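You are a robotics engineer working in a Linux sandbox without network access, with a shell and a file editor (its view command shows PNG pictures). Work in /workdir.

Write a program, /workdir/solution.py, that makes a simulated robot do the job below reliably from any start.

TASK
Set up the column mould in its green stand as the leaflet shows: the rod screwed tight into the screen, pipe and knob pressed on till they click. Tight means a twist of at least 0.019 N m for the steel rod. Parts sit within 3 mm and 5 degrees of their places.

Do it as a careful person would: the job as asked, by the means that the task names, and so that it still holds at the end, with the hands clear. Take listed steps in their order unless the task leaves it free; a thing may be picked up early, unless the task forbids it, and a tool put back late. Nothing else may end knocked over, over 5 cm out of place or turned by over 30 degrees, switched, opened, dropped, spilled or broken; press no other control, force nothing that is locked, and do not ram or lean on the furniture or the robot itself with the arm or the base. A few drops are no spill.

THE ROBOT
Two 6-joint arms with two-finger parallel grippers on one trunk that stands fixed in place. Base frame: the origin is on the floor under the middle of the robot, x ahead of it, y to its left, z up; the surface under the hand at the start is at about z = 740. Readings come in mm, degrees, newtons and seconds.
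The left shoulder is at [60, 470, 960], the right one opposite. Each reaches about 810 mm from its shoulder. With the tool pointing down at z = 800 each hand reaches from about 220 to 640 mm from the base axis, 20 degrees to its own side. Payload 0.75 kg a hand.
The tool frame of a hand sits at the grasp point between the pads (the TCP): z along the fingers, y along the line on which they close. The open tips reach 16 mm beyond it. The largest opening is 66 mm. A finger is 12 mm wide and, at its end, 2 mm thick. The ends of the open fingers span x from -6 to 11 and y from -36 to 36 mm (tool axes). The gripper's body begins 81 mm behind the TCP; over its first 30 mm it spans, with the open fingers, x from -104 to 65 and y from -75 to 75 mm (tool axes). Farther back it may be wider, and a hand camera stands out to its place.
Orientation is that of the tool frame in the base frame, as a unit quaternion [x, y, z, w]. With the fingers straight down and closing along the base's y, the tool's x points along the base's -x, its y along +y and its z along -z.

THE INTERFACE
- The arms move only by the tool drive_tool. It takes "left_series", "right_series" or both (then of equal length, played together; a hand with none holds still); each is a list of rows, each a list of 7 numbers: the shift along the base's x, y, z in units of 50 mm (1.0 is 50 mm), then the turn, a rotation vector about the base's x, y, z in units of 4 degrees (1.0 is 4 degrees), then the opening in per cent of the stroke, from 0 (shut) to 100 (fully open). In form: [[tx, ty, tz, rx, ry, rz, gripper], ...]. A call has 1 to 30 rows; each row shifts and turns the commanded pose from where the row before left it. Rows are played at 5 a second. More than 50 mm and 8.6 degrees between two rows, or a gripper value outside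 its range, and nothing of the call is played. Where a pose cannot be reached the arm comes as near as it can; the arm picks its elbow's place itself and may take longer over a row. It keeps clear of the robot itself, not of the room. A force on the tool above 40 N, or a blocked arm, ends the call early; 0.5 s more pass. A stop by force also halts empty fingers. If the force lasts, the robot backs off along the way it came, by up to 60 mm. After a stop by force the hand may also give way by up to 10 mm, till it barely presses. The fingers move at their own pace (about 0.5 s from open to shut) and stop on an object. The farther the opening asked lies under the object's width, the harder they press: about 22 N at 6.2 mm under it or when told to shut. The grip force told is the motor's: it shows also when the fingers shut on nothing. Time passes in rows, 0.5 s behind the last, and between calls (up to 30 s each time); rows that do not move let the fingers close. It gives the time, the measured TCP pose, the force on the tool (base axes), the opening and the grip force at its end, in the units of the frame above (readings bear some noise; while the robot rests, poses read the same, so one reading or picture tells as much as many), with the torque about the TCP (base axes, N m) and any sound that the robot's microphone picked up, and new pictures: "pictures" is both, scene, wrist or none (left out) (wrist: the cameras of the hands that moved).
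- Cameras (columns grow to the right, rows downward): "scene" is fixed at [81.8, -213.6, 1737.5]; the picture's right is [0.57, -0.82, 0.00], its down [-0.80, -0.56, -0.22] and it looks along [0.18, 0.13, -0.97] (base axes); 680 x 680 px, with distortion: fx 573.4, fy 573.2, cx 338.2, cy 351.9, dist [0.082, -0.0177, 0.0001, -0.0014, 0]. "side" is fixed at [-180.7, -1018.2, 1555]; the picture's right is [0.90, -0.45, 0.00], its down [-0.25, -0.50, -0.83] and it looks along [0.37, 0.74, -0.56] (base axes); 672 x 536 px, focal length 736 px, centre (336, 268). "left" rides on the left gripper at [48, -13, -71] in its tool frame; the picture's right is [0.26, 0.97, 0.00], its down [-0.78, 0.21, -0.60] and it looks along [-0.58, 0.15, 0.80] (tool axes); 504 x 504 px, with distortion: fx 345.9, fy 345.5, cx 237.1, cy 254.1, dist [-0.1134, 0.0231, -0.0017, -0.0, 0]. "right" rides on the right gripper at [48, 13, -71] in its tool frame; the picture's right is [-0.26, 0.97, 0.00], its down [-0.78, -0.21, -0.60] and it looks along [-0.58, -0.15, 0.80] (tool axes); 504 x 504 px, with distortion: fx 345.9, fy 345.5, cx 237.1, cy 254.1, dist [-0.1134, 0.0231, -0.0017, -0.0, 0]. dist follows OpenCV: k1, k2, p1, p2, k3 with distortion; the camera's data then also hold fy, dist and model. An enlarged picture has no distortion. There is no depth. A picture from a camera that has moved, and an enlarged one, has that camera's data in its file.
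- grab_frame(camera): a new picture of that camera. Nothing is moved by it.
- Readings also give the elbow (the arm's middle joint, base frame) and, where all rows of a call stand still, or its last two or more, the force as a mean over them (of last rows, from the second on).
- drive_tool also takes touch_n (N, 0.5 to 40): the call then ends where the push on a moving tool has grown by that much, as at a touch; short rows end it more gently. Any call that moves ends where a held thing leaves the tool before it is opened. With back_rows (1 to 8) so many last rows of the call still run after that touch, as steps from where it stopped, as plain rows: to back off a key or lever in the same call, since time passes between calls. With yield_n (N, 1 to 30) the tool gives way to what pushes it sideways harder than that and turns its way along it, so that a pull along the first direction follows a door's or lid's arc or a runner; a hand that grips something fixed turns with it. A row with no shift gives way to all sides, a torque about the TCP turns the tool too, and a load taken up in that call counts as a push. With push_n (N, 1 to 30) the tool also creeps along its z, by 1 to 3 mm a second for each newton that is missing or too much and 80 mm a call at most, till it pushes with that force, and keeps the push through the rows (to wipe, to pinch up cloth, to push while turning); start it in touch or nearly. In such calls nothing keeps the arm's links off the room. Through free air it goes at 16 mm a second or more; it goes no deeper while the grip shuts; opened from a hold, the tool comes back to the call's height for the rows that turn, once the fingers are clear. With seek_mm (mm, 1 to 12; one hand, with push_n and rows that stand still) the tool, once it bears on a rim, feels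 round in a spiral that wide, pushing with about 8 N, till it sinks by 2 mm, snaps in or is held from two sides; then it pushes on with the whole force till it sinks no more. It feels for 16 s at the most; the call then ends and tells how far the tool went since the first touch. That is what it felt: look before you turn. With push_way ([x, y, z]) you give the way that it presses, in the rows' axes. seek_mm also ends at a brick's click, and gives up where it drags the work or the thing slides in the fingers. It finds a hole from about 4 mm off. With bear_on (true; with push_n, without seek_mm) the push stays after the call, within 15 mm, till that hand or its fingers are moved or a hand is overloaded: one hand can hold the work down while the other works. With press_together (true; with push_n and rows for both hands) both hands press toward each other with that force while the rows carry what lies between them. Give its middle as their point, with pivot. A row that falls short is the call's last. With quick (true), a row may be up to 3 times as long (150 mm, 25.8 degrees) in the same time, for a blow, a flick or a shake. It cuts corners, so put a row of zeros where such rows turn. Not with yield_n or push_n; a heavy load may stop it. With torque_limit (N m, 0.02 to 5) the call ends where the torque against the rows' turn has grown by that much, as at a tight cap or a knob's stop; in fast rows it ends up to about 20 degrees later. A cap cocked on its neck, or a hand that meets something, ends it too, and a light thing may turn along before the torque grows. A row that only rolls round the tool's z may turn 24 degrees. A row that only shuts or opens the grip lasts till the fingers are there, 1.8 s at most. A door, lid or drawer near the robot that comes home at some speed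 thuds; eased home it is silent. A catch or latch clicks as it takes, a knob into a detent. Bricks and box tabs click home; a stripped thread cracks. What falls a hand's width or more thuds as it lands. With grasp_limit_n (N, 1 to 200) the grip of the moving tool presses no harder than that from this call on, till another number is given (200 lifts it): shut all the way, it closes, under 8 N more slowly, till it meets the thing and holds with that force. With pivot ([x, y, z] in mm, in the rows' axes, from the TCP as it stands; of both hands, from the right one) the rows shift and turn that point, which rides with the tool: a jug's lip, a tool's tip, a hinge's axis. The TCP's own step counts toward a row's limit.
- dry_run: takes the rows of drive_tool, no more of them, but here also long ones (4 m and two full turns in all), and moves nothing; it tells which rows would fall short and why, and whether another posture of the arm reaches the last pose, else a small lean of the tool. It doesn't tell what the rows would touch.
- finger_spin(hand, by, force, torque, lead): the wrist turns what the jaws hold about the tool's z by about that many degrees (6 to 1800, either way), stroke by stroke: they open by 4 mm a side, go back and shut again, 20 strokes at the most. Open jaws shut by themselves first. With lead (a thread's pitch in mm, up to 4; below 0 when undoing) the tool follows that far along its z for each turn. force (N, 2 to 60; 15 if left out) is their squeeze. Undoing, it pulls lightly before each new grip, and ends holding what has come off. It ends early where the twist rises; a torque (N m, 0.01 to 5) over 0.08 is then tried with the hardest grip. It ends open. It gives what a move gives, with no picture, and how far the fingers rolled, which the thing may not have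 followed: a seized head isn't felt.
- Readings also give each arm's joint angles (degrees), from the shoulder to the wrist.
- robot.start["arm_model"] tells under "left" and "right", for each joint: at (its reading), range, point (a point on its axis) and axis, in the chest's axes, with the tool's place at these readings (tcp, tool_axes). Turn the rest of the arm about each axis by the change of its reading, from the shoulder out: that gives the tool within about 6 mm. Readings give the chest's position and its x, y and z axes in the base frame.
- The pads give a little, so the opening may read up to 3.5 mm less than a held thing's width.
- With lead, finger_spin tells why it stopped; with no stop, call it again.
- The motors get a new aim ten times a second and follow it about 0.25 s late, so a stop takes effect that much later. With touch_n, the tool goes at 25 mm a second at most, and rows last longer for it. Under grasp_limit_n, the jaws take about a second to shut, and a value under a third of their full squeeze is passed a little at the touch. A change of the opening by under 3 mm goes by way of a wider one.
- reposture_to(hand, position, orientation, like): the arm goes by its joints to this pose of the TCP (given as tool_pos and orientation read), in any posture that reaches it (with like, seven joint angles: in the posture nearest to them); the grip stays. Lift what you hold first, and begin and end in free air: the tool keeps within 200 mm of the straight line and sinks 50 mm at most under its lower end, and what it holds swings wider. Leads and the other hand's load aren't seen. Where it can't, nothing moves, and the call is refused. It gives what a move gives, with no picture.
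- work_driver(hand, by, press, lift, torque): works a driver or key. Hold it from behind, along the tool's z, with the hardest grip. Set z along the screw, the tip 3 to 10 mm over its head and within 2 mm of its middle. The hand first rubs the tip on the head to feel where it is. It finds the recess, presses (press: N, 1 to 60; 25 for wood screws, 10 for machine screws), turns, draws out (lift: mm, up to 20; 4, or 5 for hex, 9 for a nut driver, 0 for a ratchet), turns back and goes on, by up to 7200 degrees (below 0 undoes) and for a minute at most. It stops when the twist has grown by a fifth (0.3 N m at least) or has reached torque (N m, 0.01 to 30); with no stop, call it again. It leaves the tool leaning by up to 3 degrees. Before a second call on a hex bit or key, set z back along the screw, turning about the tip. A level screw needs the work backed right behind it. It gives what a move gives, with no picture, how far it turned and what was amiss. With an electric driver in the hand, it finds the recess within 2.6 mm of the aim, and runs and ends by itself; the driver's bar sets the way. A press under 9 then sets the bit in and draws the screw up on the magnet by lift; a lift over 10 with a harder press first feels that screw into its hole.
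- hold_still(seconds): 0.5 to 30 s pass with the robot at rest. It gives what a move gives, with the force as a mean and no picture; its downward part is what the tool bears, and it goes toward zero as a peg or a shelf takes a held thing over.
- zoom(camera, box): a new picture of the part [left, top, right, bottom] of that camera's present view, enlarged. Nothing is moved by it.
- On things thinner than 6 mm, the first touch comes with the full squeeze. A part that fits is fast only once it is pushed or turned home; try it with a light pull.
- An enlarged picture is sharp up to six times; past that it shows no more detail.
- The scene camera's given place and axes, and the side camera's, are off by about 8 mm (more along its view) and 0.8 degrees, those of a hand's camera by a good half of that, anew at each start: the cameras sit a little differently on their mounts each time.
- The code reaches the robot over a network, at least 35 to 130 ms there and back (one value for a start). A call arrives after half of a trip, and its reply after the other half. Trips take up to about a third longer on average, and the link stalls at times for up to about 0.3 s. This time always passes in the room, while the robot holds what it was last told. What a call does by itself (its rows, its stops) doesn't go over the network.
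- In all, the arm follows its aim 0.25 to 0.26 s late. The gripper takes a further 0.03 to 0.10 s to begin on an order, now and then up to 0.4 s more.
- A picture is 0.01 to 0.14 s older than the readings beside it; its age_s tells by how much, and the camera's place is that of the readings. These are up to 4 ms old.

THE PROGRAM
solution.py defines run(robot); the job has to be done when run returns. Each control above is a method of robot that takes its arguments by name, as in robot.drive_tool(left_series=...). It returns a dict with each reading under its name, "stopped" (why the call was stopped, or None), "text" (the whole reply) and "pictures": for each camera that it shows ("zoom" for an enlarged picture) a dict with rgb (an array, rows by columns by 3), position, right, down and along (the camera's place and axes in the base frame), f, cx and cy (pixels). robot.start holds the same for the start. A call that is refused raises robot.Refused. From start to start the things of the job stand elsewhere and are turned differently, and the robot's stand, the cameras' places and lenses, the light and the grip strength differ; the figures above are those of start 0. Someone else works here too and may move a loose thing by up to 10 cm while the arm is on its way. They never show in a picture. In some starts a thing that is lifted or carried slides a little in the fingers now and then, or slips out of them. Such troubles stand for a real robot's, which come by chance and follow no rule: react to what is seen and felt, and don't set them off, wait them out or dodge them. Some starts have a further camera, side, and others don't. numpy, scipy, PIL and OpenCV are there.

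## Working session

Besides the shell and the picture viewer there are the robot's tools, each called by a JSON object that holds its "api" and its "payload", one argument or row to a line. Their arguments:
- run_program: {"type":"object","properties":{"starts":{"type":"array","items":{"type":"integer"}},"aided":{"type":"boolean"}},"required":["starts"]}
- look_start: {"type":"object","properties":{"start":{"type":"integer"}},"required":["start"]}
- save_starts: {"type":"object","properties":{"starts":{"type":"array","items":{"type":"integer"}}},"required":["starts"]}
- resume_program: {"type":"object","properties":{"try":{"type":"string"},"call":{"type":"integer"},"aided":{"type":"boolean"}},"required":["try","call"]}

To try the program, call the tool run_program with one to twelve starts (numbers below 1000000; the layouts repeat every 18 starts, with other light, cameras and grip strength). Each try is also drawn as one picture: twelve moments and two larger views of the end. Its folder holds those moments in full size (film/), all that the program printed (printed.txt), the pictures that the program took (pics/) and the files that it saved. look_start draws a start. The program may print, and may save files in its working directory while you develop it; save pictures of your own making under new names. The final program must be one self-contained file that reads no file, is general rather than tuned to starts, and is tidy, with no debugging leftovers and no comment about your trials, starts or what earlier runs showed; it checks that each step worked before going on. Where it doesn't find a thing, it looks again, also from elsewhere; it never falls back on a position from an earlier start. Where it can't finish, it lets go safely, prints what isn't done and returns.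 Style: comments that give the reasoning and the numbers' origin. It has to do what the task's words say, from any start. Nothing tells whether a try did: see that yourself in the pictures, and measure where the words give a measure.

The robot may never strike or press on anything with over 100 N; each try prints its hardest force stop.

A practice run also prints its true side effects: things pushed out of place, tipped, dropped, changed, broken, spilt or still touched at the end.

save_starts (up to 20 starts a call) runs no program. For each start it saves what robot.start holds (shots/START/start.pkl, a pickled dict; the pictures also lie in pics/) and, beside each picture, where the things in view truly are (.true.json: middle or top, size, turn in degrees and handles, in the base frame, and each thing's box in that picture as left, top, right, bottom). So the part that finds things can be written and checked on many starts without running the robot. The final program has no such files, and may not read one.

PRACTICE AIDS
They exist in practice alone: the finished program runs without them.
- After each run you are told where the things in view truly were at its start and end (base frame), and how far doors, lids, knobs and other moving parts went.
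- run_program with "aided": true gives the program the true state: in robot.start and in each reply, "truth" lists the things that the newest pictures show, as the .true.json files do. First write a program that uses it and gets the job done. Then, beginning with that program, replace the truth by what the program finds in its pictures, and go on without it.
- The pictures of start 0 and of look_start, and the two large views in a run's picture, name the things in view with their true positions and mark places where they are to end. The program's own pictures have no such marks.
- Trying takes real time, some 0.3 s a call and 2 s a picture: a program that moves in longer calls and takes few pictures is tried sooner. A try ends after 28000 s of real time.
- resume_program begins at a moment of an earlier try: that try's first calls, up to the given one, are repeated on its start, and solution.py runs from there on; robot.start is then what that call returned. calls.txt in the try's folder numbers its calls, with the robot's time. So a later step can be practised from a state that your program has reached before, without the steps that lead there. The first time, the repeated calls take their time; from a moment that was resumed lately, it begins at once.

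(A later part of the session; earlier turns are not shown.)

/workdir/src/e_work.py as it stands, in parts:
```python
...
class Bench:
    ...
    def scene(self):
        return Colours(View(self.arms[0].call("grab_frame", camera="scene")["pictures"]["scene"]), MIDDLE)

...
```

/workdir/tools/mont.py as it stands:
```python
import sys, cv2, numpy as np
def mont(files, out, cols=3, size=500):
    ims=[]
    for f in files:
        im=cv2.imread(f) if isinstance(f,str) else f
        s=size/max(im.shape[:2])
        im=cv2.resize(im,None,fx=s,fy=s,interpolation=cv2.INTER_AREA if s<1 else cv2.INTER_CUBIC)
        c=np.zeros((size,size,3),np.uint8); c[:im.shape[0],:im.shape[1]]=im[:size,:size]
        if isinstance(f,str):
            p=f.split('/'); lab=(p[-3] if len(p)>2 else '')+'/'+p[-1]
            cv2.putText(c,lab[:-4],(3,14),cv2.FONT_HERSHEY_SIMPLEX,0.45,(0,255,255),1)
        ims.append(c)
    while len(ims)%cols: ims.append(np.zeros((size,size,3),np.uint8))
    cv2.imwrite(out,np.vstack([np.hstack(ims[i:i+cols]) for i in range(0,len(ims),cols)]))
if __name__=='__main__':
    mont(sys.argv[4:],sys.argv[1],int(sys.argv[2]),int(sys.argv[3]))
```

View /workdir/runs/067_start139/film.png

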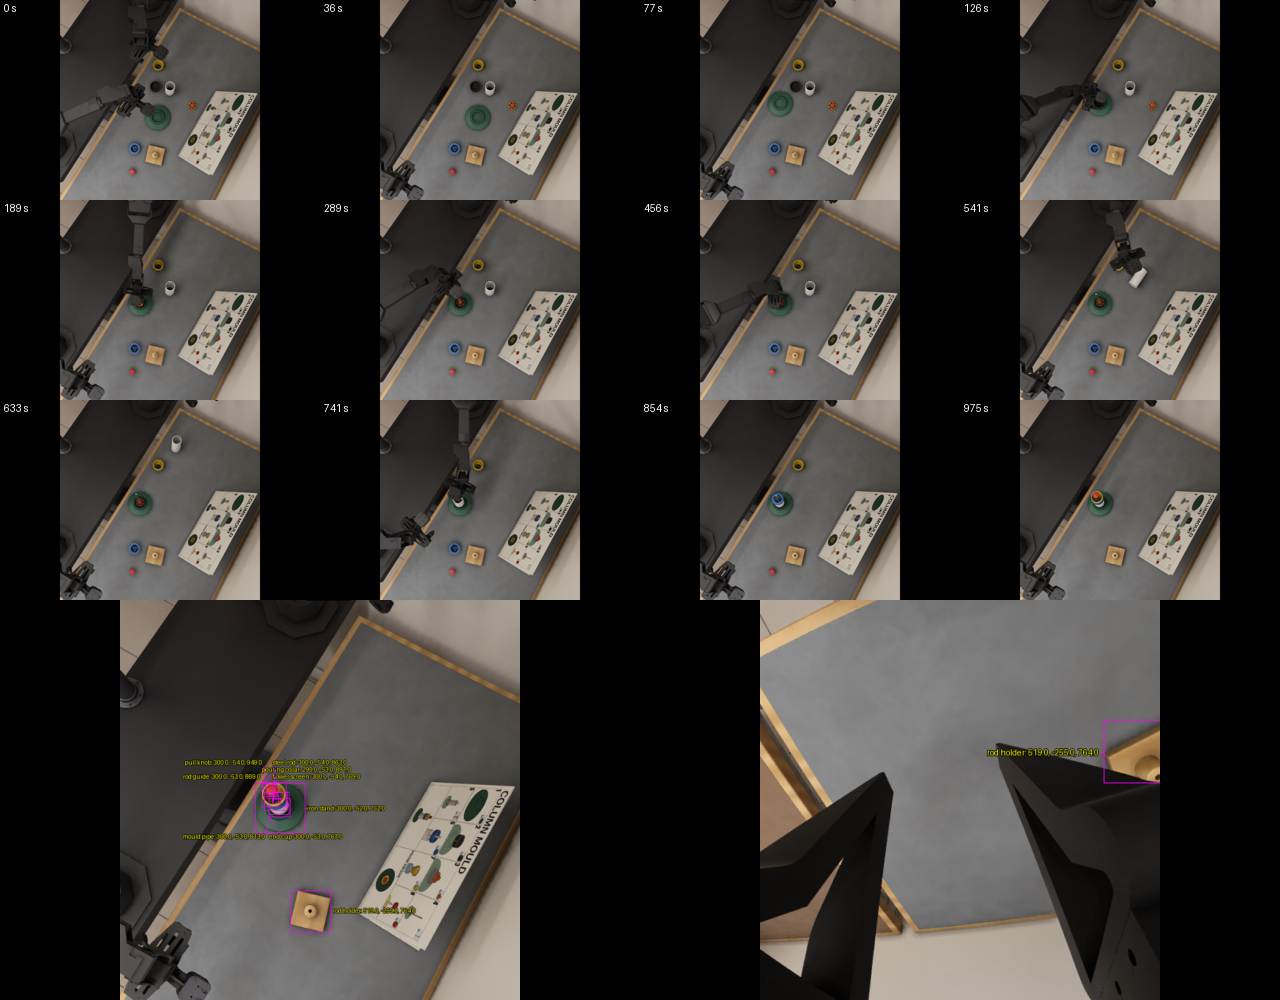

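```bash
cd /workdir && ls runs/067_start132 runs/067_start132/film | head -40; for s in 132 135 139; do echo == $s; grep -n -i "left the tool\|thud" runs/067_start$s/calls.txt | cut -c1-300; done; head -5 runs/067_start132/calls.txt | cut -c1-300; cat pics.sh
```

```text
runs/067_start132:
calls.txt
film
film.png
pics
printed.txt
solution.py

runs/067_start132/film:
00_0s.png
01_36s.png
02_77s.png
03_113s.png
04_168s.png
05_244s.png
06_356s.png
07_462s.png
08_572s.png
09_664s.png
10_812s.png
11_940s.png
== 132
== 135
== 139
1 1.1 s drive_tool
2 3.2 s drive_tool
3 5.3 s drive_tool
4 6.3 s drive_tool
5 7.4 s drive_tool
#!/bin/bash
# ./pics.sh dir cols size calls...
d=runs/$1; [ -d $d ] || d=$(ls -d runs/$1* | tail -1); c=$2; s=$3; shift 3
python3 tools/mont.py tmp/a.png $c $s $(for n in "$@"; do ls $d/v$(printf %04d $n)*.jpg; done)
```

View /workdir/runs/067_start132/film.png

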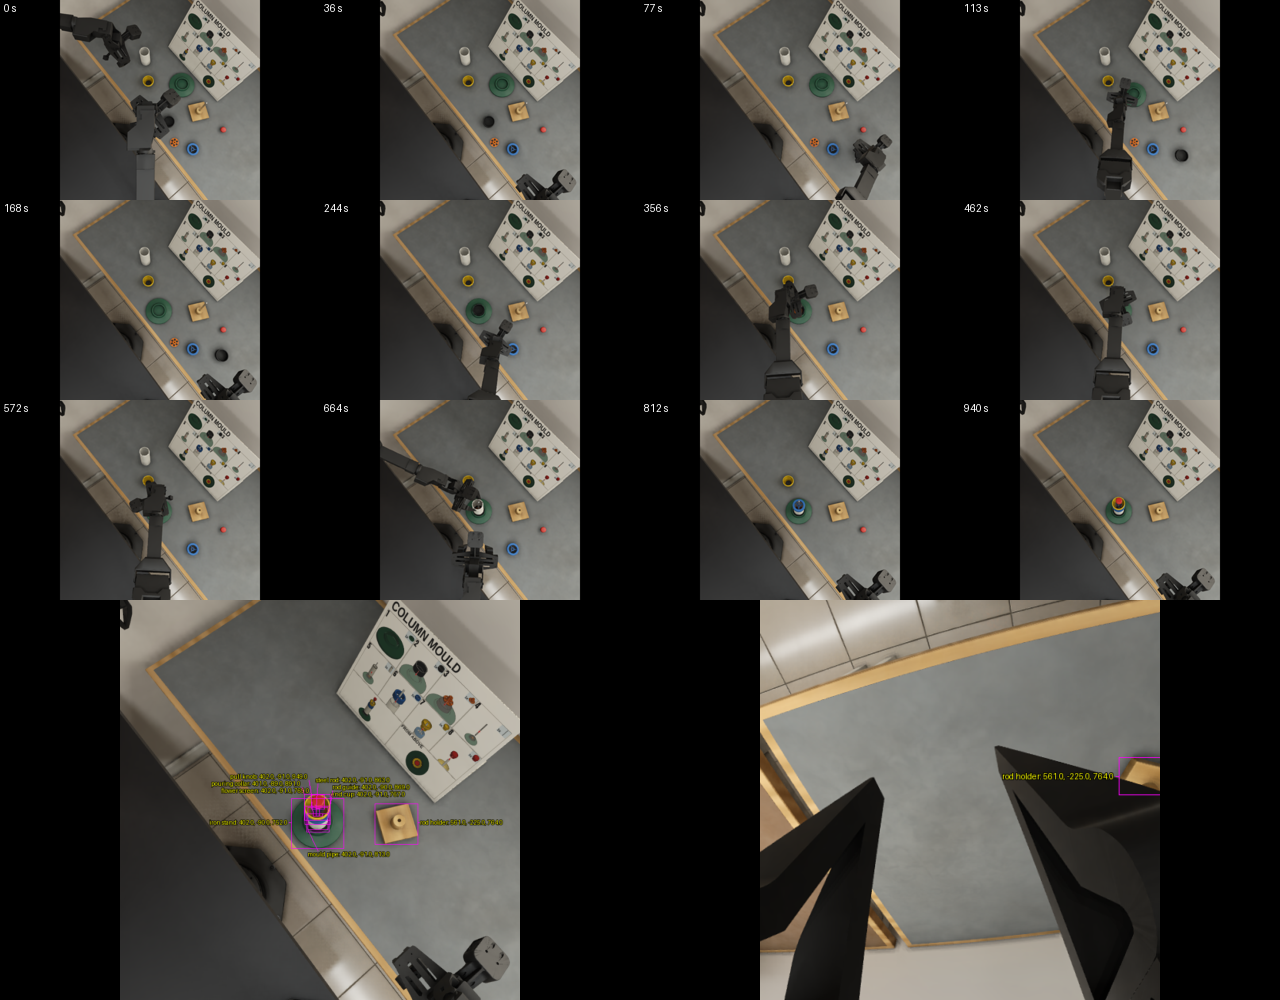

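```bash
cd /workdir && ls runs/067_start132/pics | grep png | head -60 | tr '\n' ' '; echo; sed -n 1,100p runs/067_start132/calls.txt | tr '\n' ';' | sed 's/drive_tool/d/g; s/grab_frame/g/g'; echo; ls runs/067_start135/pics | grep png | head -60 | tr '\n' ' '; echo;  sed -n 1,110p runs/067_start135/calls.txt | tr '\n' ';' | sed 's/drive_tool/d/g; s/grab_frame/g/g'; cat tools/mont.py
```

```text
000_left.png 000_right.png 000_scene.png 000_side.png 011_scene.png 012_left.png 013_right.png 021_right.png 022_zoom.png 030_scene.png 031_scene.png 038_right.png 039_zoom.png 041_zoom.png 053_zoom.png 060_zoom.png 081_right.png 082_zoom.png 085_zoom.png 105_scene.png 111_right.png 112_zoom.png 115_zoom.png 132_scene.png 133_scene.png 138_right.png 139_zoom.png 141_zoom.png 152_zoom.png 157_right.png 158_zoom.png 164_zoom.png 165_zoom.png 174_zoom.png 179_zoom.png 186_scene.png 190_right.png 191_zoom.png 193_zoom.png 205_zoom.png 210_right.png 211_zoom.png 216_zoom.png 217_zoom.png 230_zoom.png 235_zoom.png 242_scene.png 247_right.png 248_zoom.png 251_zoom.png 261_zoom.png 267_zoom.png 271_right.png 272_zoom.png 277_zoom.png 278_zoom.png 291_zoom.png 296_zoom.png 297_zoom.png 316_scene.png 
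1 1.1 s d;2 3.2 s d;3 5.3 s d;4 6.3 s d;5 7.4 s d;6 9.4 s d;7 11.5 s d;8 12.5 s d;9 12.6 s g;10 15.9 s g;11 16.6 s g;12 18.3 s d;13 20.3 s d;14 22.3 s d;15 24.3 s d;16 25.6 s d;17 25.7 s g;18 26.3 s zoom;19 28.3 s d;20 30.3 s d;21 32.5 s d;22 34.5 s d;23 35.5 s d;24 35.7 s g;25 39.2 s g;26 44.2 s d;27 46.2 s d;28 48.3 s d;29 49.3 s d;30 49.4 s g;31 49.9 s zoom;32 51.9 s d;33 52.0 s zoom;34 53.6 s d;35 54.5 s d;36 55.5 s d;37 56.3 s d;38 57.3 s d;39 58.2 s d;40 59.0 s d;41 60.4 s d;42 62.0 s d;43 62.1 s zoom;44 65.9 s d;45 67.9 s d;46 70.0 s d;47 71.2 s d;48 71.3 s zoom;49 73.1 s d;50 74.1 s d;51 74.9 s d;52 75.7 s d;53 76.7 s d;54 77.5 s d;55 79.0 s d;56 80.8 s d;57 82.2 s d;58 84.2 s d;59 86.2 s d;60 87.3 s d;61 89.8 s d;62 91.8 s d;63 93.9 s d;64 94.9 s d;65 95.0 s g;66 98.6 s zoom;67 100.9 s d;68 101.0 s zoom;69 102.7 s d;70 103.6 s d;71 104.4 s d;72 105.2 s d;73 106.0 s d;74 106.8 s d;75 108.3 s d;76 113.5 s d;77 114.5 s d;78 116.0 s d;79 117.8 s d;80 119.0 s d;81 121.1 s d;82 123.2 s d;83 125.2 s d;84 126.2 s d;85 126.3 s g;86 133.3 s d;87 135.5 s d;88 137.6 s d;89 138.6 s d;90 138.7 s g;91 141.5 s zoom;92 143.7 s d;93 143.9 s zoom;94 145.8 s d;95 146.7 s d;96 147.5 s d;97 148.3 s d;98 149.7 s d;99 156.2 s d;100 157.2 s d;
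000_left.png 000_right.png 000_scene.png 000_side.png 010_scene.png 011_left.png 012_right.png 018_right.png 019_zoom.png 026_scene.png 027_scene.png 033_right.png 034_zoom.png 037_zoom.png 058_scene.png 064_right.png 065_zoom.png 068_zoom.png 080_zoom.png 087_zoom.png 107_right.png 108_zoom.png 110_zoom.png 131_scene.png 132_scene.png 136_right.png 137_zoom.png 140_zoom.png 149_zoom.png 155_right.png 156_zoom.png 161_zoom.png 162_zoom.png 169_zoom.png 173_zoom.png 179_scene.png 183_right.png 184_zoom.png 186_zoom.png 196_zoom.png 201_right.png 202_zoom.png 210_zoom.png 211_zoom.png 223_zoom.png 230_zoom.png 236_scene.png 240_right.png 241_zoom.png 243_zoom.png 253_zoom.png 258_zoom.png 263_right.png 264_zoom.png 269_zoom.png 270_zoom.png 278_zoom.png 284_zoom.png 285_zoom.png 302_scene.png 
1 1.9 s d;2 3.9 s d;3 5.8 s d;4 6.8 s d;5 8.6 s d;6 10.6 s d;7 11.6 s d;8 11.6 s g;9 14.9 s g;10 15.3 s g;11 17.8 s d;12 19.8 s d;13 21.8 s d;14 22.7 s d;15 22.8 s g;16 24.7 s zoom;17 26.9 s d;18 28.8 s d;19 30.8 s d;20 31.8 s d;21 31.8 s g;22 35.1 s g;23 40.3 s d;24 42.3 s d;25 44.2 s d;26 45.2 s d;27 45.2 s g;28 45.6 s zoom;29 47.7 s d;30 47.8 s zoom;31 49.4 s d;32 50.2 s d;33 50.9 s d;34 51.7 s d;35 52.5 s d;36 53.2 s d;37 54.6 s d;38 56.8 s d;39 57.7 s d;40 59.5 s d;41 61.3 s d;42 62.4 s d;43 64.4 s d;44 66.3 s d;45 68.3 s d;46 69.3 s d;47 69.3 s g;48 75.7 s d;49 77.7 s d;50 79.7 s d;51 80.6 s d;52 80.7 s g;53 81.1 s zoom;54 83.2 s d;55 83.2 s zoom;56 84.9 s d;57 85.8 s d;58 86.6 s d;59 87.3 s d;60 88.1 s d;61 88.9 s d;62 89.8 s d;63 91.2 s d;64 92.8 s d;65 92.8 s zoom;66 103.8 s d;67 107.0 s d;68 110.2 s d;69 111.3 s d;70 111.4 s zoom;71 113.0 s d;72 113.9 s d;73 114.7 s d;74 115.4 s d;75 116.2 s d;76 117.0 s d;77 117.7 s d;78 119.9 s d;79 121.7 s d;80 124.2 s d;81 127.3 s d;82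 128.3 s d;83 130.7 s d;84 132.6 s d;85 134.6 s d;86 135.5 s d;87 135.6 s g;88 137.3 s zoom;89 139.3 s d;90 139.4 s zoom;91 141.9 s d;92 142.7 s d;93 143.4 s d;94 144.2 s d;95 145.0 s d;96 145.7 s d;97 147.1 s d;98 153.7 s d;99 156.6 s d;100 157.6 s d;101 158.9 s d;102 160.5 s d;103 162.1 s d;104 164.0 s d;105 166.0 s d;106 167.9 s d;107 168.9 s d;108 168.9 s g;109 173.8 s g;110 179.3 s d;import sys, cv2, numpy as np
def mont(files, out, cols=3, size=500):
    ims=[]
    for f in files:
        im=cv2.imread(f) if isinstance(f,str) else f
        s=size/max(im.shape[:2])
        im=cv2.resize(im,None,fx=s,fy=s,interpolation=cv2.INTER_AREA if s<1 else cv2.INTER_CUBIC)
        c=np.zeros((size,size,3),np.uint8); c[:im.shape[0],:im.shape[1]]=im[:size,:size]
        if isinstance(f,str):
            p=f.split('/'); lab=(p[-3] if len(p)>2 else '')+'/'+p[-1]
            cv2.putText(c,lab[:-4],(3,14),cv2.FONT_HERSHEY_SIMPLEX,0.45,(0,255,255),1)
        ims.append(c)
    while len(ims)%cols: ims.append(np.zeros((size,size,3),np.uint8))
    cv2.imwrite(out,np.vstack([np.hstack(ims[i:i+cols]) for i in range(0,len(ims),cols)]))
if __name__=='__main__':
    mont(sys.argv[4:],sys.argv[1],int(sys.argv[2]),int(sys.argv[3]))
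```

```bash
cd /workdir && python3 tools/mont.py tmp/a.png 4 330 runs/067_start135/pics/{027_scene,037_zoom,058_scene,065_zoom}.png; ls runs/067_start131/pics | grep png | sed -n 8,45p | tr '\n' ' '; echo; ls runs/067_start134/pics | grep png | sed -n 8,35p | tr '\n' ' '
```

```text
018_left.png 019_zoom.png 026_scene.png 027_scene.png 033_right.png 035_zoom.png 037_zoom.png 049_zoom.png 056_zoom.png 079_right.png 080_zoom.png 083_zoom.png 106_scene.png 107_scene.png 112_right.png 113_zoom.png 115_zoom.png 116_right.png 117_zoom.png 123_scene.png 124_scene.png 129_right.png 130_zoom.png 132_zoom.png 143_zoom.png 148_right.png 149_zoom.png 155_zoom.png 156_zoom.png 163_zoom.png 166_zoom.png 168_zoom.png 175_zoom.png 178_zoom.png 179_zoom.png 187_zoom.png 192_zoom.png 200_scene.png 
017_right.png 019_zoom.png 025_scene.png 026_scene.png 027_scene.png 033_left.png 035_zoom.png 037_zoom.png 038_left.png 040_zoom.png 048_scene.png 049_zoom.png 050_zoom.png 052_zoom.png 054_scene.png 061_right.png 062_zoom.png 065_zoom.png 079_zoom.png 084_right.png 085_zoom.png 090_zoom.png 091_zoom.png 100_zoom.png 108_zoom.png 115_scene.png 121_left.png 122_zoom.png 
```

View /workdir/tmp/a.png

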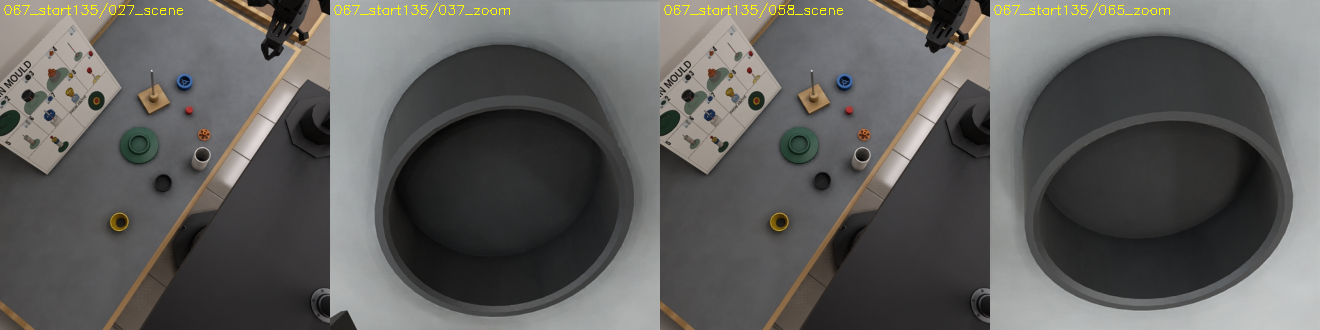

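```bash
cd /workdir && python3 tools/mont.py tmp/a.png 4 330 runs/067_start131/pics/{107_scene,115_zoom,116_right,123_scene}.png runs/067_start134/pics/{027_scene,037_zoom,038_left,048_scene}.png
```

```text
(no output)
```

View /workdir/tmp/a.png

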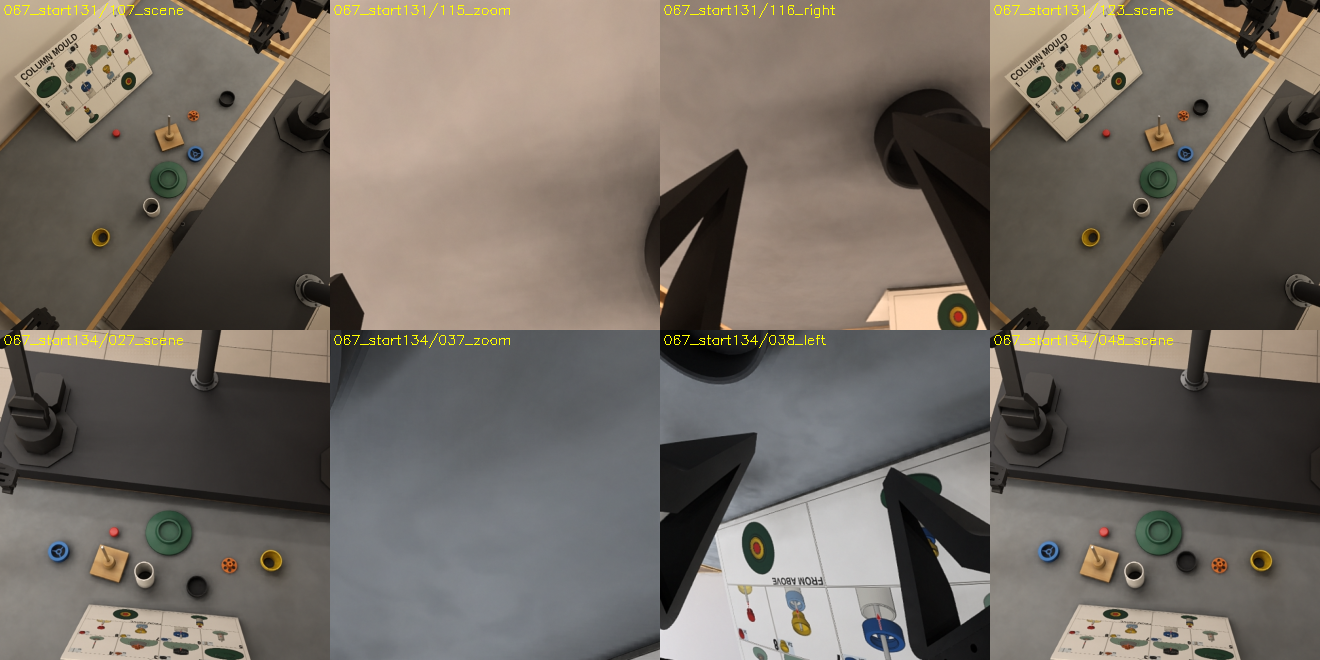

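{"api": "run_program", "payload": {
  "starts": [140,141,142,143,144,145,5002,5003,5004,5005,5006,5007],
  "aided": false
}}

```text
start 140: the program ran to its end; ended at 830 s after 676 calls; force stops 0; side effects: none; picture: runs/068_start140/film.png
truly, at the start (base frame, mm): iron stand middle [497.0, -52.0, 752.0], turned -98.0 degrees; end cup middle [297.0, -164.0, 753.0], turned -8.0 degrees; flower screen middle [308.0, -366.0, 751.0], turned -96.0 degrees; rod guide middle [363.0, -243.0, 750.0], turned 92.0 degrees; pouring collar middle [316.0, 258.0, 760.0], turned 44.0 degrees; steel rod middle [472.0, -240.0, 843.0], turned -58.0 degrees; mould pipe middle [387.0, 107.0, 795.0], turned 112.0 degrees; pull knob middle [241.0, -239.0, 751.0], turned -174.0 degrees; rod holder middle [472.0, -240.0, 764.0], turned -58.0 degrees; column mould leaflet middle [757.0, -98.0, 873.0], turned -94.0 degrees
truly, at the end (base frame, mm): iron stand middle [310.0, -39.0, 752.0], turned -91.0 degrees; end cup middle [311.0, -39.0, 767.0], turned -33.0 degrees; flower screen middle [311.0, -39.0, 769.0], turned -143.0 degrees; rod guide middle [310.0, -39.0, 869.0], turned 130.0 degrees; pouring collar middle [309.0, -39.0, 891.0], turned 79.0 degrees; steel rod middle [311.0, -39.0, 863.0], turned 36.0 degrees; mould pipe middle [311.0, -39.0, 813.0], turned 62.0 degrees; pull knob middle [311.0, -39.0, 949.0], turned 104.0 degrees; rod holder middle [471.0, -240.0, 764.0], turned -58.0 degrees
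Done: finding the stand
Done: bringing the stand within reach
Done: the cup in the stand
Done: the screen in the cup
Done: the rod in the screen
Done: the rod screwed tight
Done: the pipe in the cup
Done: the pipe clicked home
Done: the guide on the pipe
Done: the pipe still fast under the guide
Done: the collar in the guide
Done: the pipe still fast under the collar
Done: the knob on the rod
Done: pipe and knob clicked home

start 141: the program ran to its end; ended at 828 s after 647 calls; force stops 0; side effects: none; picture: runs/068_start141/film.png
truly, at the start (base frame, mm): iron stand middle [364.0, -25.0, 752.0], turned -90.0 degrees; end cup middle [326.0, 93.0, 753.0], turned 173.0 degrees; flower screen middle [326.0, -186.0, 751.0], turned 174.0 degrees; rod guide middle [331.0, -308.0, 750.0], turned 101.0 degrees; pouring collar middle [440.0, 206.0, 760.0], turned 81.0 degrees; steel rod middle [418.0, -165.0, 843.0], turned -90.0 degrees; mould pipe middle [273.0, 345.0, 795.0], turned -169.0 degrees; pull knob middle [509.0, -87.0, 751.0], turned -145.0 degrees; rod holder middle [418.0, -165.0, 764.0], turned -90.0 degrees; column mould leaflet middle [691.0, 96.0, 873.0], turned -81.0 degrees
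truly, at the end (base frame, mm): iron stand middle [277.0, -46.0, 752.0], turned -80.0 degrees; end cup middle [277.0, -46.0, 767.0], turned 151.0 degrees; flower screen middle [277.0, -47.0, 769.0], turned 89.0 degrees; rod guide middle [278.0, -47.0, 869.0], turned 133.0 degrees; pouring collar middle [277.0, -46.0, 891.0], turned 96.0 degrees; steel rod middle [277.0, -47.0, 863.0], turned -64.0 degrees; mould pipe middle [277.0, -46.0, 813.0], turned 112.0 degrees; pull knob middle [277.0, -47.0, 949.0], turned -107.0 degrees; rod holder middle [416.0, -166.0, 764.0], turned -90.0 degrees
Done: finding the stand
Done: bringing the stand within reach
Done: the cup in the stand
Done: the screen in the cup
Done: the rod in the screen
Done: the rod screwed tight
Done: the pipe in the cup
Done: the pipe clicked home
Done: the guide on the pipe
Done: the pipe still fast under the guide
Done: the collar in the guide
Done: the pipe still fast under the collar
Done: the knob on the rod
Done: pipe and knob clicked home

start 142: the program ran to its end; ended at 874 s after 669 calls; force stops 0; side effects: none; picture: runs/068_start142/film.png
truly, at the start (base frame, mm): iron stand middle [359.0, -23.0, 752.0], turned -81.0 degrees; end cup middle [270.0, 114.0, 753.0], turned 130.0 degrees; flower screen middle [391.0, 122.0, 751.0], turned -98.0 degrees; rod guide middle [395.0, -340.0, 750.0], turned 106.0 degrees; pouring collar middle [352.0, 241.0, 760.0], turned 177.0 degrees; steel rod middle [410.0, -169.0, 843.0], turned -85.0 degrees; mould pipe middle [471.0, 111.0, 795.0], turned -31.0 degrees; pull knob middle [484.0, -38.0, 751.0], turned -9.0 degrees; rod holder middle [410.0, -169.0, 764.0], turned -85.0 degrees; column mould leaflet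 middle [699.0, -103.0, 873.0], turned -94.0 degrees
truly, at the end (base frame, mm): iron stand middle [275.0, -57.0, 752.0], turned -79.0 degrees; end cup middle [275.0, -57.0, 767.0], turned -173.0 degrees; flower screen middle [276.0, -58.0, 769.0], turned 122.0 degrees; rod guide middle [275.0, -58.0, 869.0], turned 147.0 degrees; pouring collar middle [274.0, -57.0, 891.0], turned -148.0 degrees; steel rod middle [276.0, -58.0, 863.0], turned 5.0 degrees; mould pipe middle [275.0, -57.0, 813.0], turned -58.0 degrees; pull knob middle [276.0, -58.0, 949.0], turned 8.0 degrees; rod holder middle [409.0, -170.0, 764.0], turned -85.0 degrees
Done: finding the stand
Done: bringing the stand within reach
Done: the cup in the stand
Done: the screen in the cup
Done: the rod in the screen
Done: the rod screwed tight
Done: the pipe in the cup
Done: the pipe clicked home
Done: the guide on the pipe
Done: the pipe still fast under the guide
Done: the collar in the guide
Done: the pipe still fast under the collar
Done: the knob on the rod
Done: pipe and knob clicked home

start 143: the program ran to its end; ended at 939 s after 710 calls; force stops 0; side effects: none; picture: runs/068_start143/film.png
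truly, at the start (base frame, mm): iron stand middle [315.0, 84.0, 752.0], turned 169.0 degrees; end cup middle [477.0, 123.0, 753.0], turned -93.0 degrees; flower screen middle [421.0, -293.0, 751.0], turned 38.0 degrees; rod guide middle [376.0, -117.0, 750.0], turned -28.0 degrees; pouring collar middle [510.0, -56.0, 760.0], turned 146.0 degrees; steel rod middle [537.0, -230.0, 843.0], turned -64.0 degrees; mould pipe middle [398.0, 277.0, 795.0], turned 142.0 degrees; pull knob middle [254.0, -93.0, 751.0], turned -148.0 degrees; rod holder middle [537.0, -230.0, 764.0], turned -64.0 degrees; column mould leaflet middle [730.0, -53.0, 873.0], turned -91.0 degrees
truly, at the end (base frame, mm): iron stand middle [298.0, -25.0, 752.0], turned 166.0 degrees; end cup middle [298.0, -25.0, 767.0], turned -129.0 degrees; flower screen middle [298.0, -25.0, 769.0], turned 55.0 degrees; rod guide middle [298.0, -26.0, 869.0], turned -75.0 degrees; pouring collar middle [298.0, -27.0, 891.0], turned 165.0 degrees; steel rod middle [298.0, -25.0, 863.0], turned 80.0 degrees; mould pipe middle [298.0, -25.0, 813.0], turned 57.0 degrees; pull knob middle [298.0, -25.0, 949.0], turned 133.0 degrees; rod holder middle [534.0, -230.0, 764.0], turned -64.0 degrees
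Done: finding the stand
Done: bringing the stand within reach
Done: the cup in the stand
Trouble with the screen in the cup: the screen is not seen where it should be
Done: the screen in the cup
Done: the rod in the screen
Done: the rod screwed tight
Done: the pipe in the cup
Done: the pipe clicked home
Done: the guide on the pipe
Done: the pipe still fast under the guide
Done: the collar in the guide
Done: the pipe still fast under the collar
Done: the knob on the rod
Done: pipe and knob clicked home

start 144: the program ran to its end; ended at 938 s after 700 calls; force stops 0; side effects: none; picture: runs/068_start144/film.png
truly, at the start (base frame, mm): iron stand middle [402.0, -37.0, 752.0], turned 5.0 degrees; end cup middle [474.0, 163.0, 753.0], turned 149.0 degrees; flower screen middle [324.0, -408.0, 751.0], turned -115.0 degrees; rod guide middle [285.0, -298.0, 750.0], turned -140.0 degrees; pouring collar middle [241.0, 115.0, 760.0], turned -49.0 degrees; steel rod middle [398.0, -278.0, 843.0], turned -90.0 degrees; mould pipe middle [253.0, -13.0, 795.0], turned -131.0 degrees; pull knob middle [402.0, -410.0, 751.0], turned -21.0 degrees; rod holder middle [398.0, -278.0, 764.0], turned -90.0 degrees; column mould leaflet middle [644.0, -205.0, 873.0], turned -100.0 degrees
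truly, at the end (base frame, mm): iron stand middle [285.0, -61.0, 752.0], turned 6.0 degrees; end cup middle [285.0, -61.0, 767.0], turned 149.0 degrees; flower screen middle [286.0, -61.0, 769.0], turned 12.0 degrees; rod guide middle [285.0, -61.0, 869.0], turned -115.0 degrees; pouring collar middle [285.0, -61.0, 891.0], turned 11.0 degrees; steel rod middle [286.0, -61.0, 863.0], turned 164.0 degrees; mould pipe middle [285.0, -61.0, 813.0], turned -93.0 degrees; pull knob middle [286.0, -61.0, 949.0], turned 15.0 degrees; rod holder middle [397.0, -278.0, 764.0], turned -90.0 degrees
Done: finding the stand
Done: bringing the stand within reach
Trouble with the cup in the stand: the cup is not seen where it should be
Done: the cup in the stand
Done: the screen in the cup
Done: the rod in the screen
Done: the rod screwed tight
Done: the pipe in the cup
Done: the pipe clicked home
Done: the guide on the pipe
Done: the pipe still fast under the guide
Done: the collar in the guide
Done: the pipe still fast under the collar
Done: the knob on the rod
Done: pipe and knob clicked home

start 145: the program ran to its end; ended at 1087 s after 746 calls; force stops 0; side effects: none; picture: runs/068_start145/film.png
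truly, at the start (base frame, mm): iron stand middle [478.0, -4.0, 752.0], turned 169.0 degrees; end cup middle [258.0, 116.0, 753.0], turned -80.0 degrees; flower screen middle [454.0, 143.0, 751.0], turned 154.0 degrees; rod guide middle [282.0, -155.0, 750.0], turned 98.0 degrees; pouring collar middle [324.0, -20.0, 760.0], turned 128.0 degrees; steel rod middle [402.0, -166.0, 843.0], turned -64.0 degrees; mould pipe middle [519.0, 241.0, 795.0], turned -150.0 degrees; pull knob middle [303.0, -290.0, 751.0], turned -174.0 degrees; rod holder middle [402.0, -166.0, 764.0], turned -64.0 degrees
truly, at the end (base frame, mm): iron stand middle [298.0, -12.0, 752.0], turned 168.0 degrees; end cup middle [298.0, -13.0, 767.0], turned -21.0 degrees; flower screen middle [299.0, -14.0, 769.0], turned 89.0 degrees; rod guide middle [298.0, -14.0, 869.0], turned 138.0 degrees; pouring collar middle [298.0, -15.0, 891.0], turned 133.0 degrees; steel rod middle [299.0, -14.0, 863.0], turned 74.0 degrees; mould pipe middle [298.0, -13.0, 813.0], turned 158.0 degrees; pull knob middle [299.0, -14.0, 949.0], turned -87.0 degrees; rod holder middle [401.0, -167.0, 764.0], turned -64.0 degrees
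Done: finding the stand
Done: bringing the stand within reach
Trouble with the cup in the stand: the cup does not sit in its place
Done: the cup in the stand
Done: the screen in the cup
Done: the rod in the screen
Done: the rod screwed tight
Done: the pipe in the cup
Done: the pipe clicked home
Done: the guide on the pipe
Done: the pipe still fast under the guide
Done: the collar in the guide
Done: the pipe still fast under the collar
Done: the knob on the rod
Done: pipe and knob clicked home

start 5002: the program ran to its end; ended at 834 s after 669 calls; force stops 0; side effects: none; picture: runs/068_start5002/film.png
truly, at the start (base frame, mm): iron stand middle [359.0, -23.0, 752.0], turned -81.0 degrees; end cup middle [270.0, 114.0, 753.0], turned 130.0 degrees; flower screen middle [391.0, 122.0, 751.0], turned -98.0 degrees; rod guide middle [395.0, -340.0, 750.0], turned 106.0 degrees; pouring collar middle [352.0, 241.0, 760.0], turned 177.0 degrees; steel rod middle [410.0, -169.0, 843.0], turned -85.0 degrees; mould pipe middle [471.0, 111.0, 795.0], turned -31.0 degrees; pull knob middle [484.0, -38.0, 751.0], turned -9.0 degrees; rod holder middle [410.0, -169.0, 764.0], turned -85.0 degrees; column mould leaflet middle [699.0, -103.0, 873.0], turned -94.0 degrees
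truly, at the end (base frame, mm): iron stand middle [276.0, -60.0, 752.0], turned -79.0 degrees; end cup middle [276.0, -60.0, 767.0], turned 125.0 degrees; flower screen middle [277.0, -61.0, 769.0], turned 8.0 degrees; rod guide middle [277.0, -61.0, 869.0], turned 142.0 degrees; pouring collar middle [276.0, -60.0, 891.0], turned 88.0 degrees; steel rod middle [277.0, -61.0, 863.0], turned -172.0 degrees; mould pipe middle [276.0, -60.0, 813.0], turned -59.0 degrees; pull knob middle [277.0, -61.0, 949.0], turned 8.0 degrees; rod holder middle [410.0, -169.0, 764.0], turned -85.0 degrees
Done: finding the stand
Done: bringing the stand within reach
Done: the cup in the stand
Done: the screen in the cup
Done: the rod in the screen
Done: the rod screwed tight
Done: the pipe in the cup
Done: the pipe clicked home
Done: the guide on the pipe
Done: the pipe still fast under the guide
Done: the collar in the guide
Done: the pipe still fast under the collar
Done: the knob on the rod
Done: pipe and knob clicked home

start 5003: the program ran to its end; ended at 923 s after 744 calls; force stops 0; side effects: none; picture: runs/068_start5003/film.png
truly, at the start (base frame, mm): iron stand middle [315.0, 84.0, 752.0], turned 169.0 degrees; end cup middle [477.0, 123.0, 753.0], turned -93.0 degrees; flower screen middle [421.0, -293.0, 751.0], turned 38.0 degrees; rod guide middle [376.0, -117.0, 750.0], turned -28.0 degrees; pouring collar middle [510.0, -56.0, 760.0], turned 146.0 degrees; steel rod middle [537.0, -230.0, 843.0], turned -64.0 degrees; mould pipe middle [398.0, 277.0, 795.0], turned 142.0 degrees; pull knob middle [254.0, -93.0, 751.0], turned -148.0 degrees; rod holder middle [537.0, -230.0, 764.0], turned -64.0 degrees; column mould leaflet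 middle [730.0, -53.0, 873.0], turned -91.0 degrees
truly, at the end (base frame, mm): iron stand middle [298.0, -31.0, 752.0], turned 167.0 degrees; end cup middle [298.0, -32.0, 767.0], turned -128.0 degrees; flower screen middle [299.0, -32.0, 769.0], turned -93.0 degrees; rod guide middle [298.0, -32.0, 869.0], turned -72.0 degrees; pouring collar middle [297.0, -33.0, 891.0], turned 164.0 degrees; steel rod middle [299.0, -32.0, 863.0], turned -51.0 degrees; mould pipe middle [298.0, -32.0, 813.0], turned 154.0 degrees; pull knob middle [298.0, -32.0, 949.0], turned -84.0 degrees; rod holder middle [535.0, -231.0, 764.0], turned -64.0 degrees
Done: finding the stand
Trouble with bringing the stand within reach: the knob is not seen where it should be
Done: bringing the stand within reach
Done: the cup in the stand
Done: the screen in the cup
Done: the rod in the screen
Done: the rod screwed tight
Done: the pipe in the cup
Done: the pipe clicked home
Done: the guide on the pipe
Done: the pipe still fast under the guide
Done: the collar in the guide
Done: the pipe still fast under the collar
Done: the knob on the rod
Done: pipe and knob clicked home

start 5004: the program ran to its end; ended at 923 s after 690 calls; force stops 0; side effects: none; picture: runs/068_start5004/film.png
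truly, at the start (base frame, mm): iron stand middle [402.0, -37.0, 752.0], turned 5.0 degrees; end cup middle [474.0, 163.0, 753.0], turned 149.0 degrees; flower screen middle [324.0, -408.0, 751.0], turned -115.0 degrees; rod guide middle [285.0, -298.0, 750.0], turned -140.0 degrees; pouring collar middle [241.0, 115.0, 760.0], turned -49.0 degrees; steel rod middle [398.0, -278.0, 843.0], turned -90.0 degrees; mould pipe middle [253.0, -13.0, 795.0], turned -131.0 degrees; pull knob middle [402.0, -410.0, 751.0], turned -21.0 degrees; rod holder middle [398.0, -278.0, 764.0], turned -90.0 degrees; column mould leaflet middle [644.0, -205.0, 873.0], turned -100.0 degrees
truly, at the end (base frame, mm): iron stand middle [278.0, -59.0, 752.0], turned 7.0 degrees; end cup middle [279.0, -59.0, 767.0], turned 117.0 degrees; flower screen middle [280.0, -59.0, 769.0], turned -157.0 degrees; rod guide middle [279.0, -59.0, 869.0], turned -116.0 degrees; pouring collar middle [279.0, -58.0, 891.0], turned 20.0 degrees; steel rod middle [280.0, -59.0, 863.0], turned 86.0 degrees; mould pipe middle [279.0, -59.0, 813.0], turned -50.0 degrees; pull knob middle [279.0, -59.0, 949.0], turned 16.0 degrees; rod holder middle [398.0, -278.0, 764.0], turned -90.0 degrees
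Done: finding the stand
Done: bringing the stand within reach
Done: the cup in the stand
Done: the screen in the cup
Done: the rod in the screen
Done: the rod screwed tight
Done: the pipe in the cup
Done: the pipe clicked home
Done: the guide on the pipe
Done: the pipe still fast under the guide
Done: the collar in the guide
Done: the pipe still fast under the collar
Done: the knob on the rod
Done: pipe and knob clicked home

start 5005: the program ran to its end; ended at 904 s after 716 calls; force stops 0; side effects: none; picture: runs/068_start5005/film.png
truly, at the start (base frame, mm): iron stand middle [478.0, -4.0, 752.0], turned 169.0 degrees; end cup middle [258.0, 116.0, 753.0], turned -80.0 degrees; flower screen middle [454.0, 143.0, 751.0], turned 154.0 degrees; rod guide middle [282.0, -155.0, 750.0], turned 98.0 degrees; pouring collar middle [324.0, -20.0, 760.0], turned 128.0 degrees; steel rod middle [402.0, -166.0, 843.0], turned -64.0 degrees; mould pipe middle [519.0, 241.0, 795.0], turned -150.0 degrees; pull knob middle [303.0, -290.0, 751.0], turned -174.0 degrees; rod holder middle [402.0, -166.0, 764.0], turned -64.0 degrees; column mould leaflet middle [692.0, -76.0, 873.0], turned -87.0 degrees
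truly, at the end (base frame, mm): iron stand middle [295.0, -23.0, 752.0], turned 170.0 degrees; end cup middle [295.0, -23.0, 767.0], turned -12.0 degrees; flower screen middle [296.0, -23.0, 769.0], turned -47.0 degrees; rod guide middle [295.0, -23.0, 869.0], turned 122.0 degrees; pouring collar middle [294.0, -23.0, 891.0], turned 132.0 degrees; steel rod middle [296.0, -23.0, 863.0], turned -76.0 degrees; mould pipe middle [295.0, -23.0, 813.0], turned -160.0 degrees; pull knob middle [295.0, -23.0, 949.0], turned -84.0 degrees; rod holder middle [401.0, -166.0, 764.0], turned -64.0 degrees
Done: finding the stand
Done: bringing the stand within reach
Done: the cup in the stand
Done: the screen in the cup
Done: the rod in the screen
Done: the rod screwed tight
Done: the pipe in the cup
Done: the pipe clicked home
Done: the guide on the pipe
Done: the pipe still fast under the guide
Done: the collar in the guide
Done: the pipe still fast under the collar
Done: the knob on the rod
Done: pipe and knob clicked home

start 5006: the program ran to its end; ended at 970 s after 758 calls; force stops 0; side effects: none; picture: runs/068_start5006/film.png
truly, at the start (base frame, mm): iron stand middle [520.0, -86.0, 752.0], turned 2.0 degrees; end cup middle [648.0, 33.0, 753.0], turned 3.0 degrees; flower screen middle [565.0, -432.0, 751.0], turned 160.0 degrees; rod guide middle [388.0, -149.0, 750.0], turned -177.0 degrees; pouring collar middle [462.0, 194.0, 760.0], turned -71.0 degrees; steel rod middle [499.0, -249.0, 843.0], turned -92.0 degrees; mould pipe middle [558.0, 43.0, 795.0], turned -173.0 degrees; pull knob middle [365.0, -328.0, 751.0], turned 117.0 degrees; rod holder middle [499.0, -249.0, 764.0], turned -92.0 degrees
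truly, at the end (base frame, mm): iron stand middle [403.0, -90.0, 752.0], turned 1.0 degrees; end cup middle [403.0, -90.0, 767.0], turned 15.0 degrees; flower screen middle [403.0, -90.0, 769.0], turned -43.0 degrees; rod guide middle [403.0, -90.0, 869.0], turned -173.0 degrees; pouring collar middle [403.0, -90.0, 891.0], turned -154.0 degrees; steel rod middle [403.0, -90.0, 863.0], turned 99.0 degrees; mould pipe middle [403.0, -90.0, 813.0], turned 137.0 degrees; pull knob middle [403.0, -90.0, 949.0], turned -162.0 degrees; rod holder middle [499.0, -250.0, 764.0], turned -93.0 degrees
Done: finding the stand
Done: bringing the stand within reach
Done: the cup in the stand
Trouble with the screen in the cup: the screen is not seen where it should be
Done: the screen in the cup
Done: the rod in the screen
Done: the rod screwed tight
Done: the pipe in the cup
Done: the pipe clicked home
Done: the guide on the pipe
Done: the pipe still fast under the guide
Done: the collar in the guide
Done: the pipe still fast under the collar
Done: the knob on the rod
Done: pipe and knob clicked home

start 5007: the program ran to its end; ended at 897 s after 685 calls; force stops 0; side effects: none; picture: runs/068_start5007/film.png
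truly, at the start (base frame, mm): iron stand middle [419.0, 3.0, 752.0], turned -86.0 degrees; end cup middle [277.0, 58.0, 753.0], turned -159.0 degrees; flower screen middle [443.0, -141.0, 751.0], turned -19.0 degrees; rod guide middle [392.0, -310.0, 750.0], turned 89.0 degrees; pouring collar middle [303.0, 180.0, 760.0], turned -100.0 degrees; steel rod middle [539.0, -170.0, 843.0], turned -100.0 degrees; mould pipe middle [436.0, 149.0, 795.0], turned -25.0 degrees; pull knob middle [258.0, -81.0, 751.0], turned 78.0 degrees; column mould leaflet middle [744.0, 50.0, 873.0], turned -92.0 degrees; rod holder middle [539.0, -170.0, 764.0], turned -100.0 degrees
truly, at the end (base frame, mm): iron stand middle [300.0, -71.0, 752.0], turned -81.0 degrees; end cup middle [301.0, -71.0, 767.0], turned -170.0 degrees; flower screen middle [302.0, -71.0, 769.0], turned -102.0 degrees; rod guide middle [301.0, -71.0, 869.0], turned 122.0 degrees; pouring collar middle [301.0, -70.0, 891.0], turned -54.0 degrees; steel rod middle [302.0, -71.0, 863.0], turned -48.0 degrees; mould pipe middle [301.0, -71.0, 813.0], turned -12.0 degrees; pull knob middle [301.0, -71.0, 949.0], turned 75.0 degrees
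Done: finding the stand
Done: bringing the stand within reach
Done: the cup in the stand
Done: the screen in the cup
Done: the rod in the screen
Done: the rod screwed tight
Done: the pipe in the cup
Done: the pipe clicked home
Done: the guide on the pipe
Done: the pipe still fast under the guide
Done: the collar in the guide
Done: the pipe still fast under the collar
Done: the knob on the rod
Done: pipe and knob clicked home
```

```bash
cd /workdir && ls runs/068_start145/pics | grep png | sed -n 20,62p | tr '\n' ' '; echo; awk '{d=$2-p; p=$2; if (d>9) print $0, d}' runs/068_start145/calls.txt
```

```text
106_scene.png 107_scene.png 113_left.png 114_zoom.png 116_zoom.png 130_zoom.png 134_left.png 135_zoom.png 141_zoom.png 142_zoom.png 150_zoom.png 154_zoom.png 155_zoom.png 161_zoom.png 162_zoom.png 170_zoom.png 175_zoom.png 176_zoom.png 183_zoom.png 187_zoom.png 188_zoom.png 205_zoom.png 208_zoom.png 216_scene.png 220_right.png 221_zoom.png 222_zoom.png 227_scene.png 232_left.png 233_zoom.png 235_zoom.png 245_zoom.png 249_left.png 250_zoom.png 257_zoom.png 258_zoom.png 270_zoom.png 276_zoom.png 283_scene.png 287_right.png 288_zoom.png 290_zoom.png 301_zoom.png 
43 80.3 s drive_tool 15.9
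111 202.4 s zoom 12.6
117 218.8 s zoom 12.2
125 239.6 s drive_tool 15.4
128 253.0 s zoom 11.8
134 269.1 s zoom 11.4
147 290.6 s zoom 11.4
154 310.5 s drive_tool 15.1
157 325.6 s zoom 13.9
```

```bash
cd /workdir && python3 tools/mont.py tmp/a.png 5 300 runs/068_start145/pics/{116_zoom,130_zoom,134_left,141_zoom,150_zoom,154_zoom,170_zoom,187_zoom,205_zoom,208_zoom}.png
```

```text
(no output)
```

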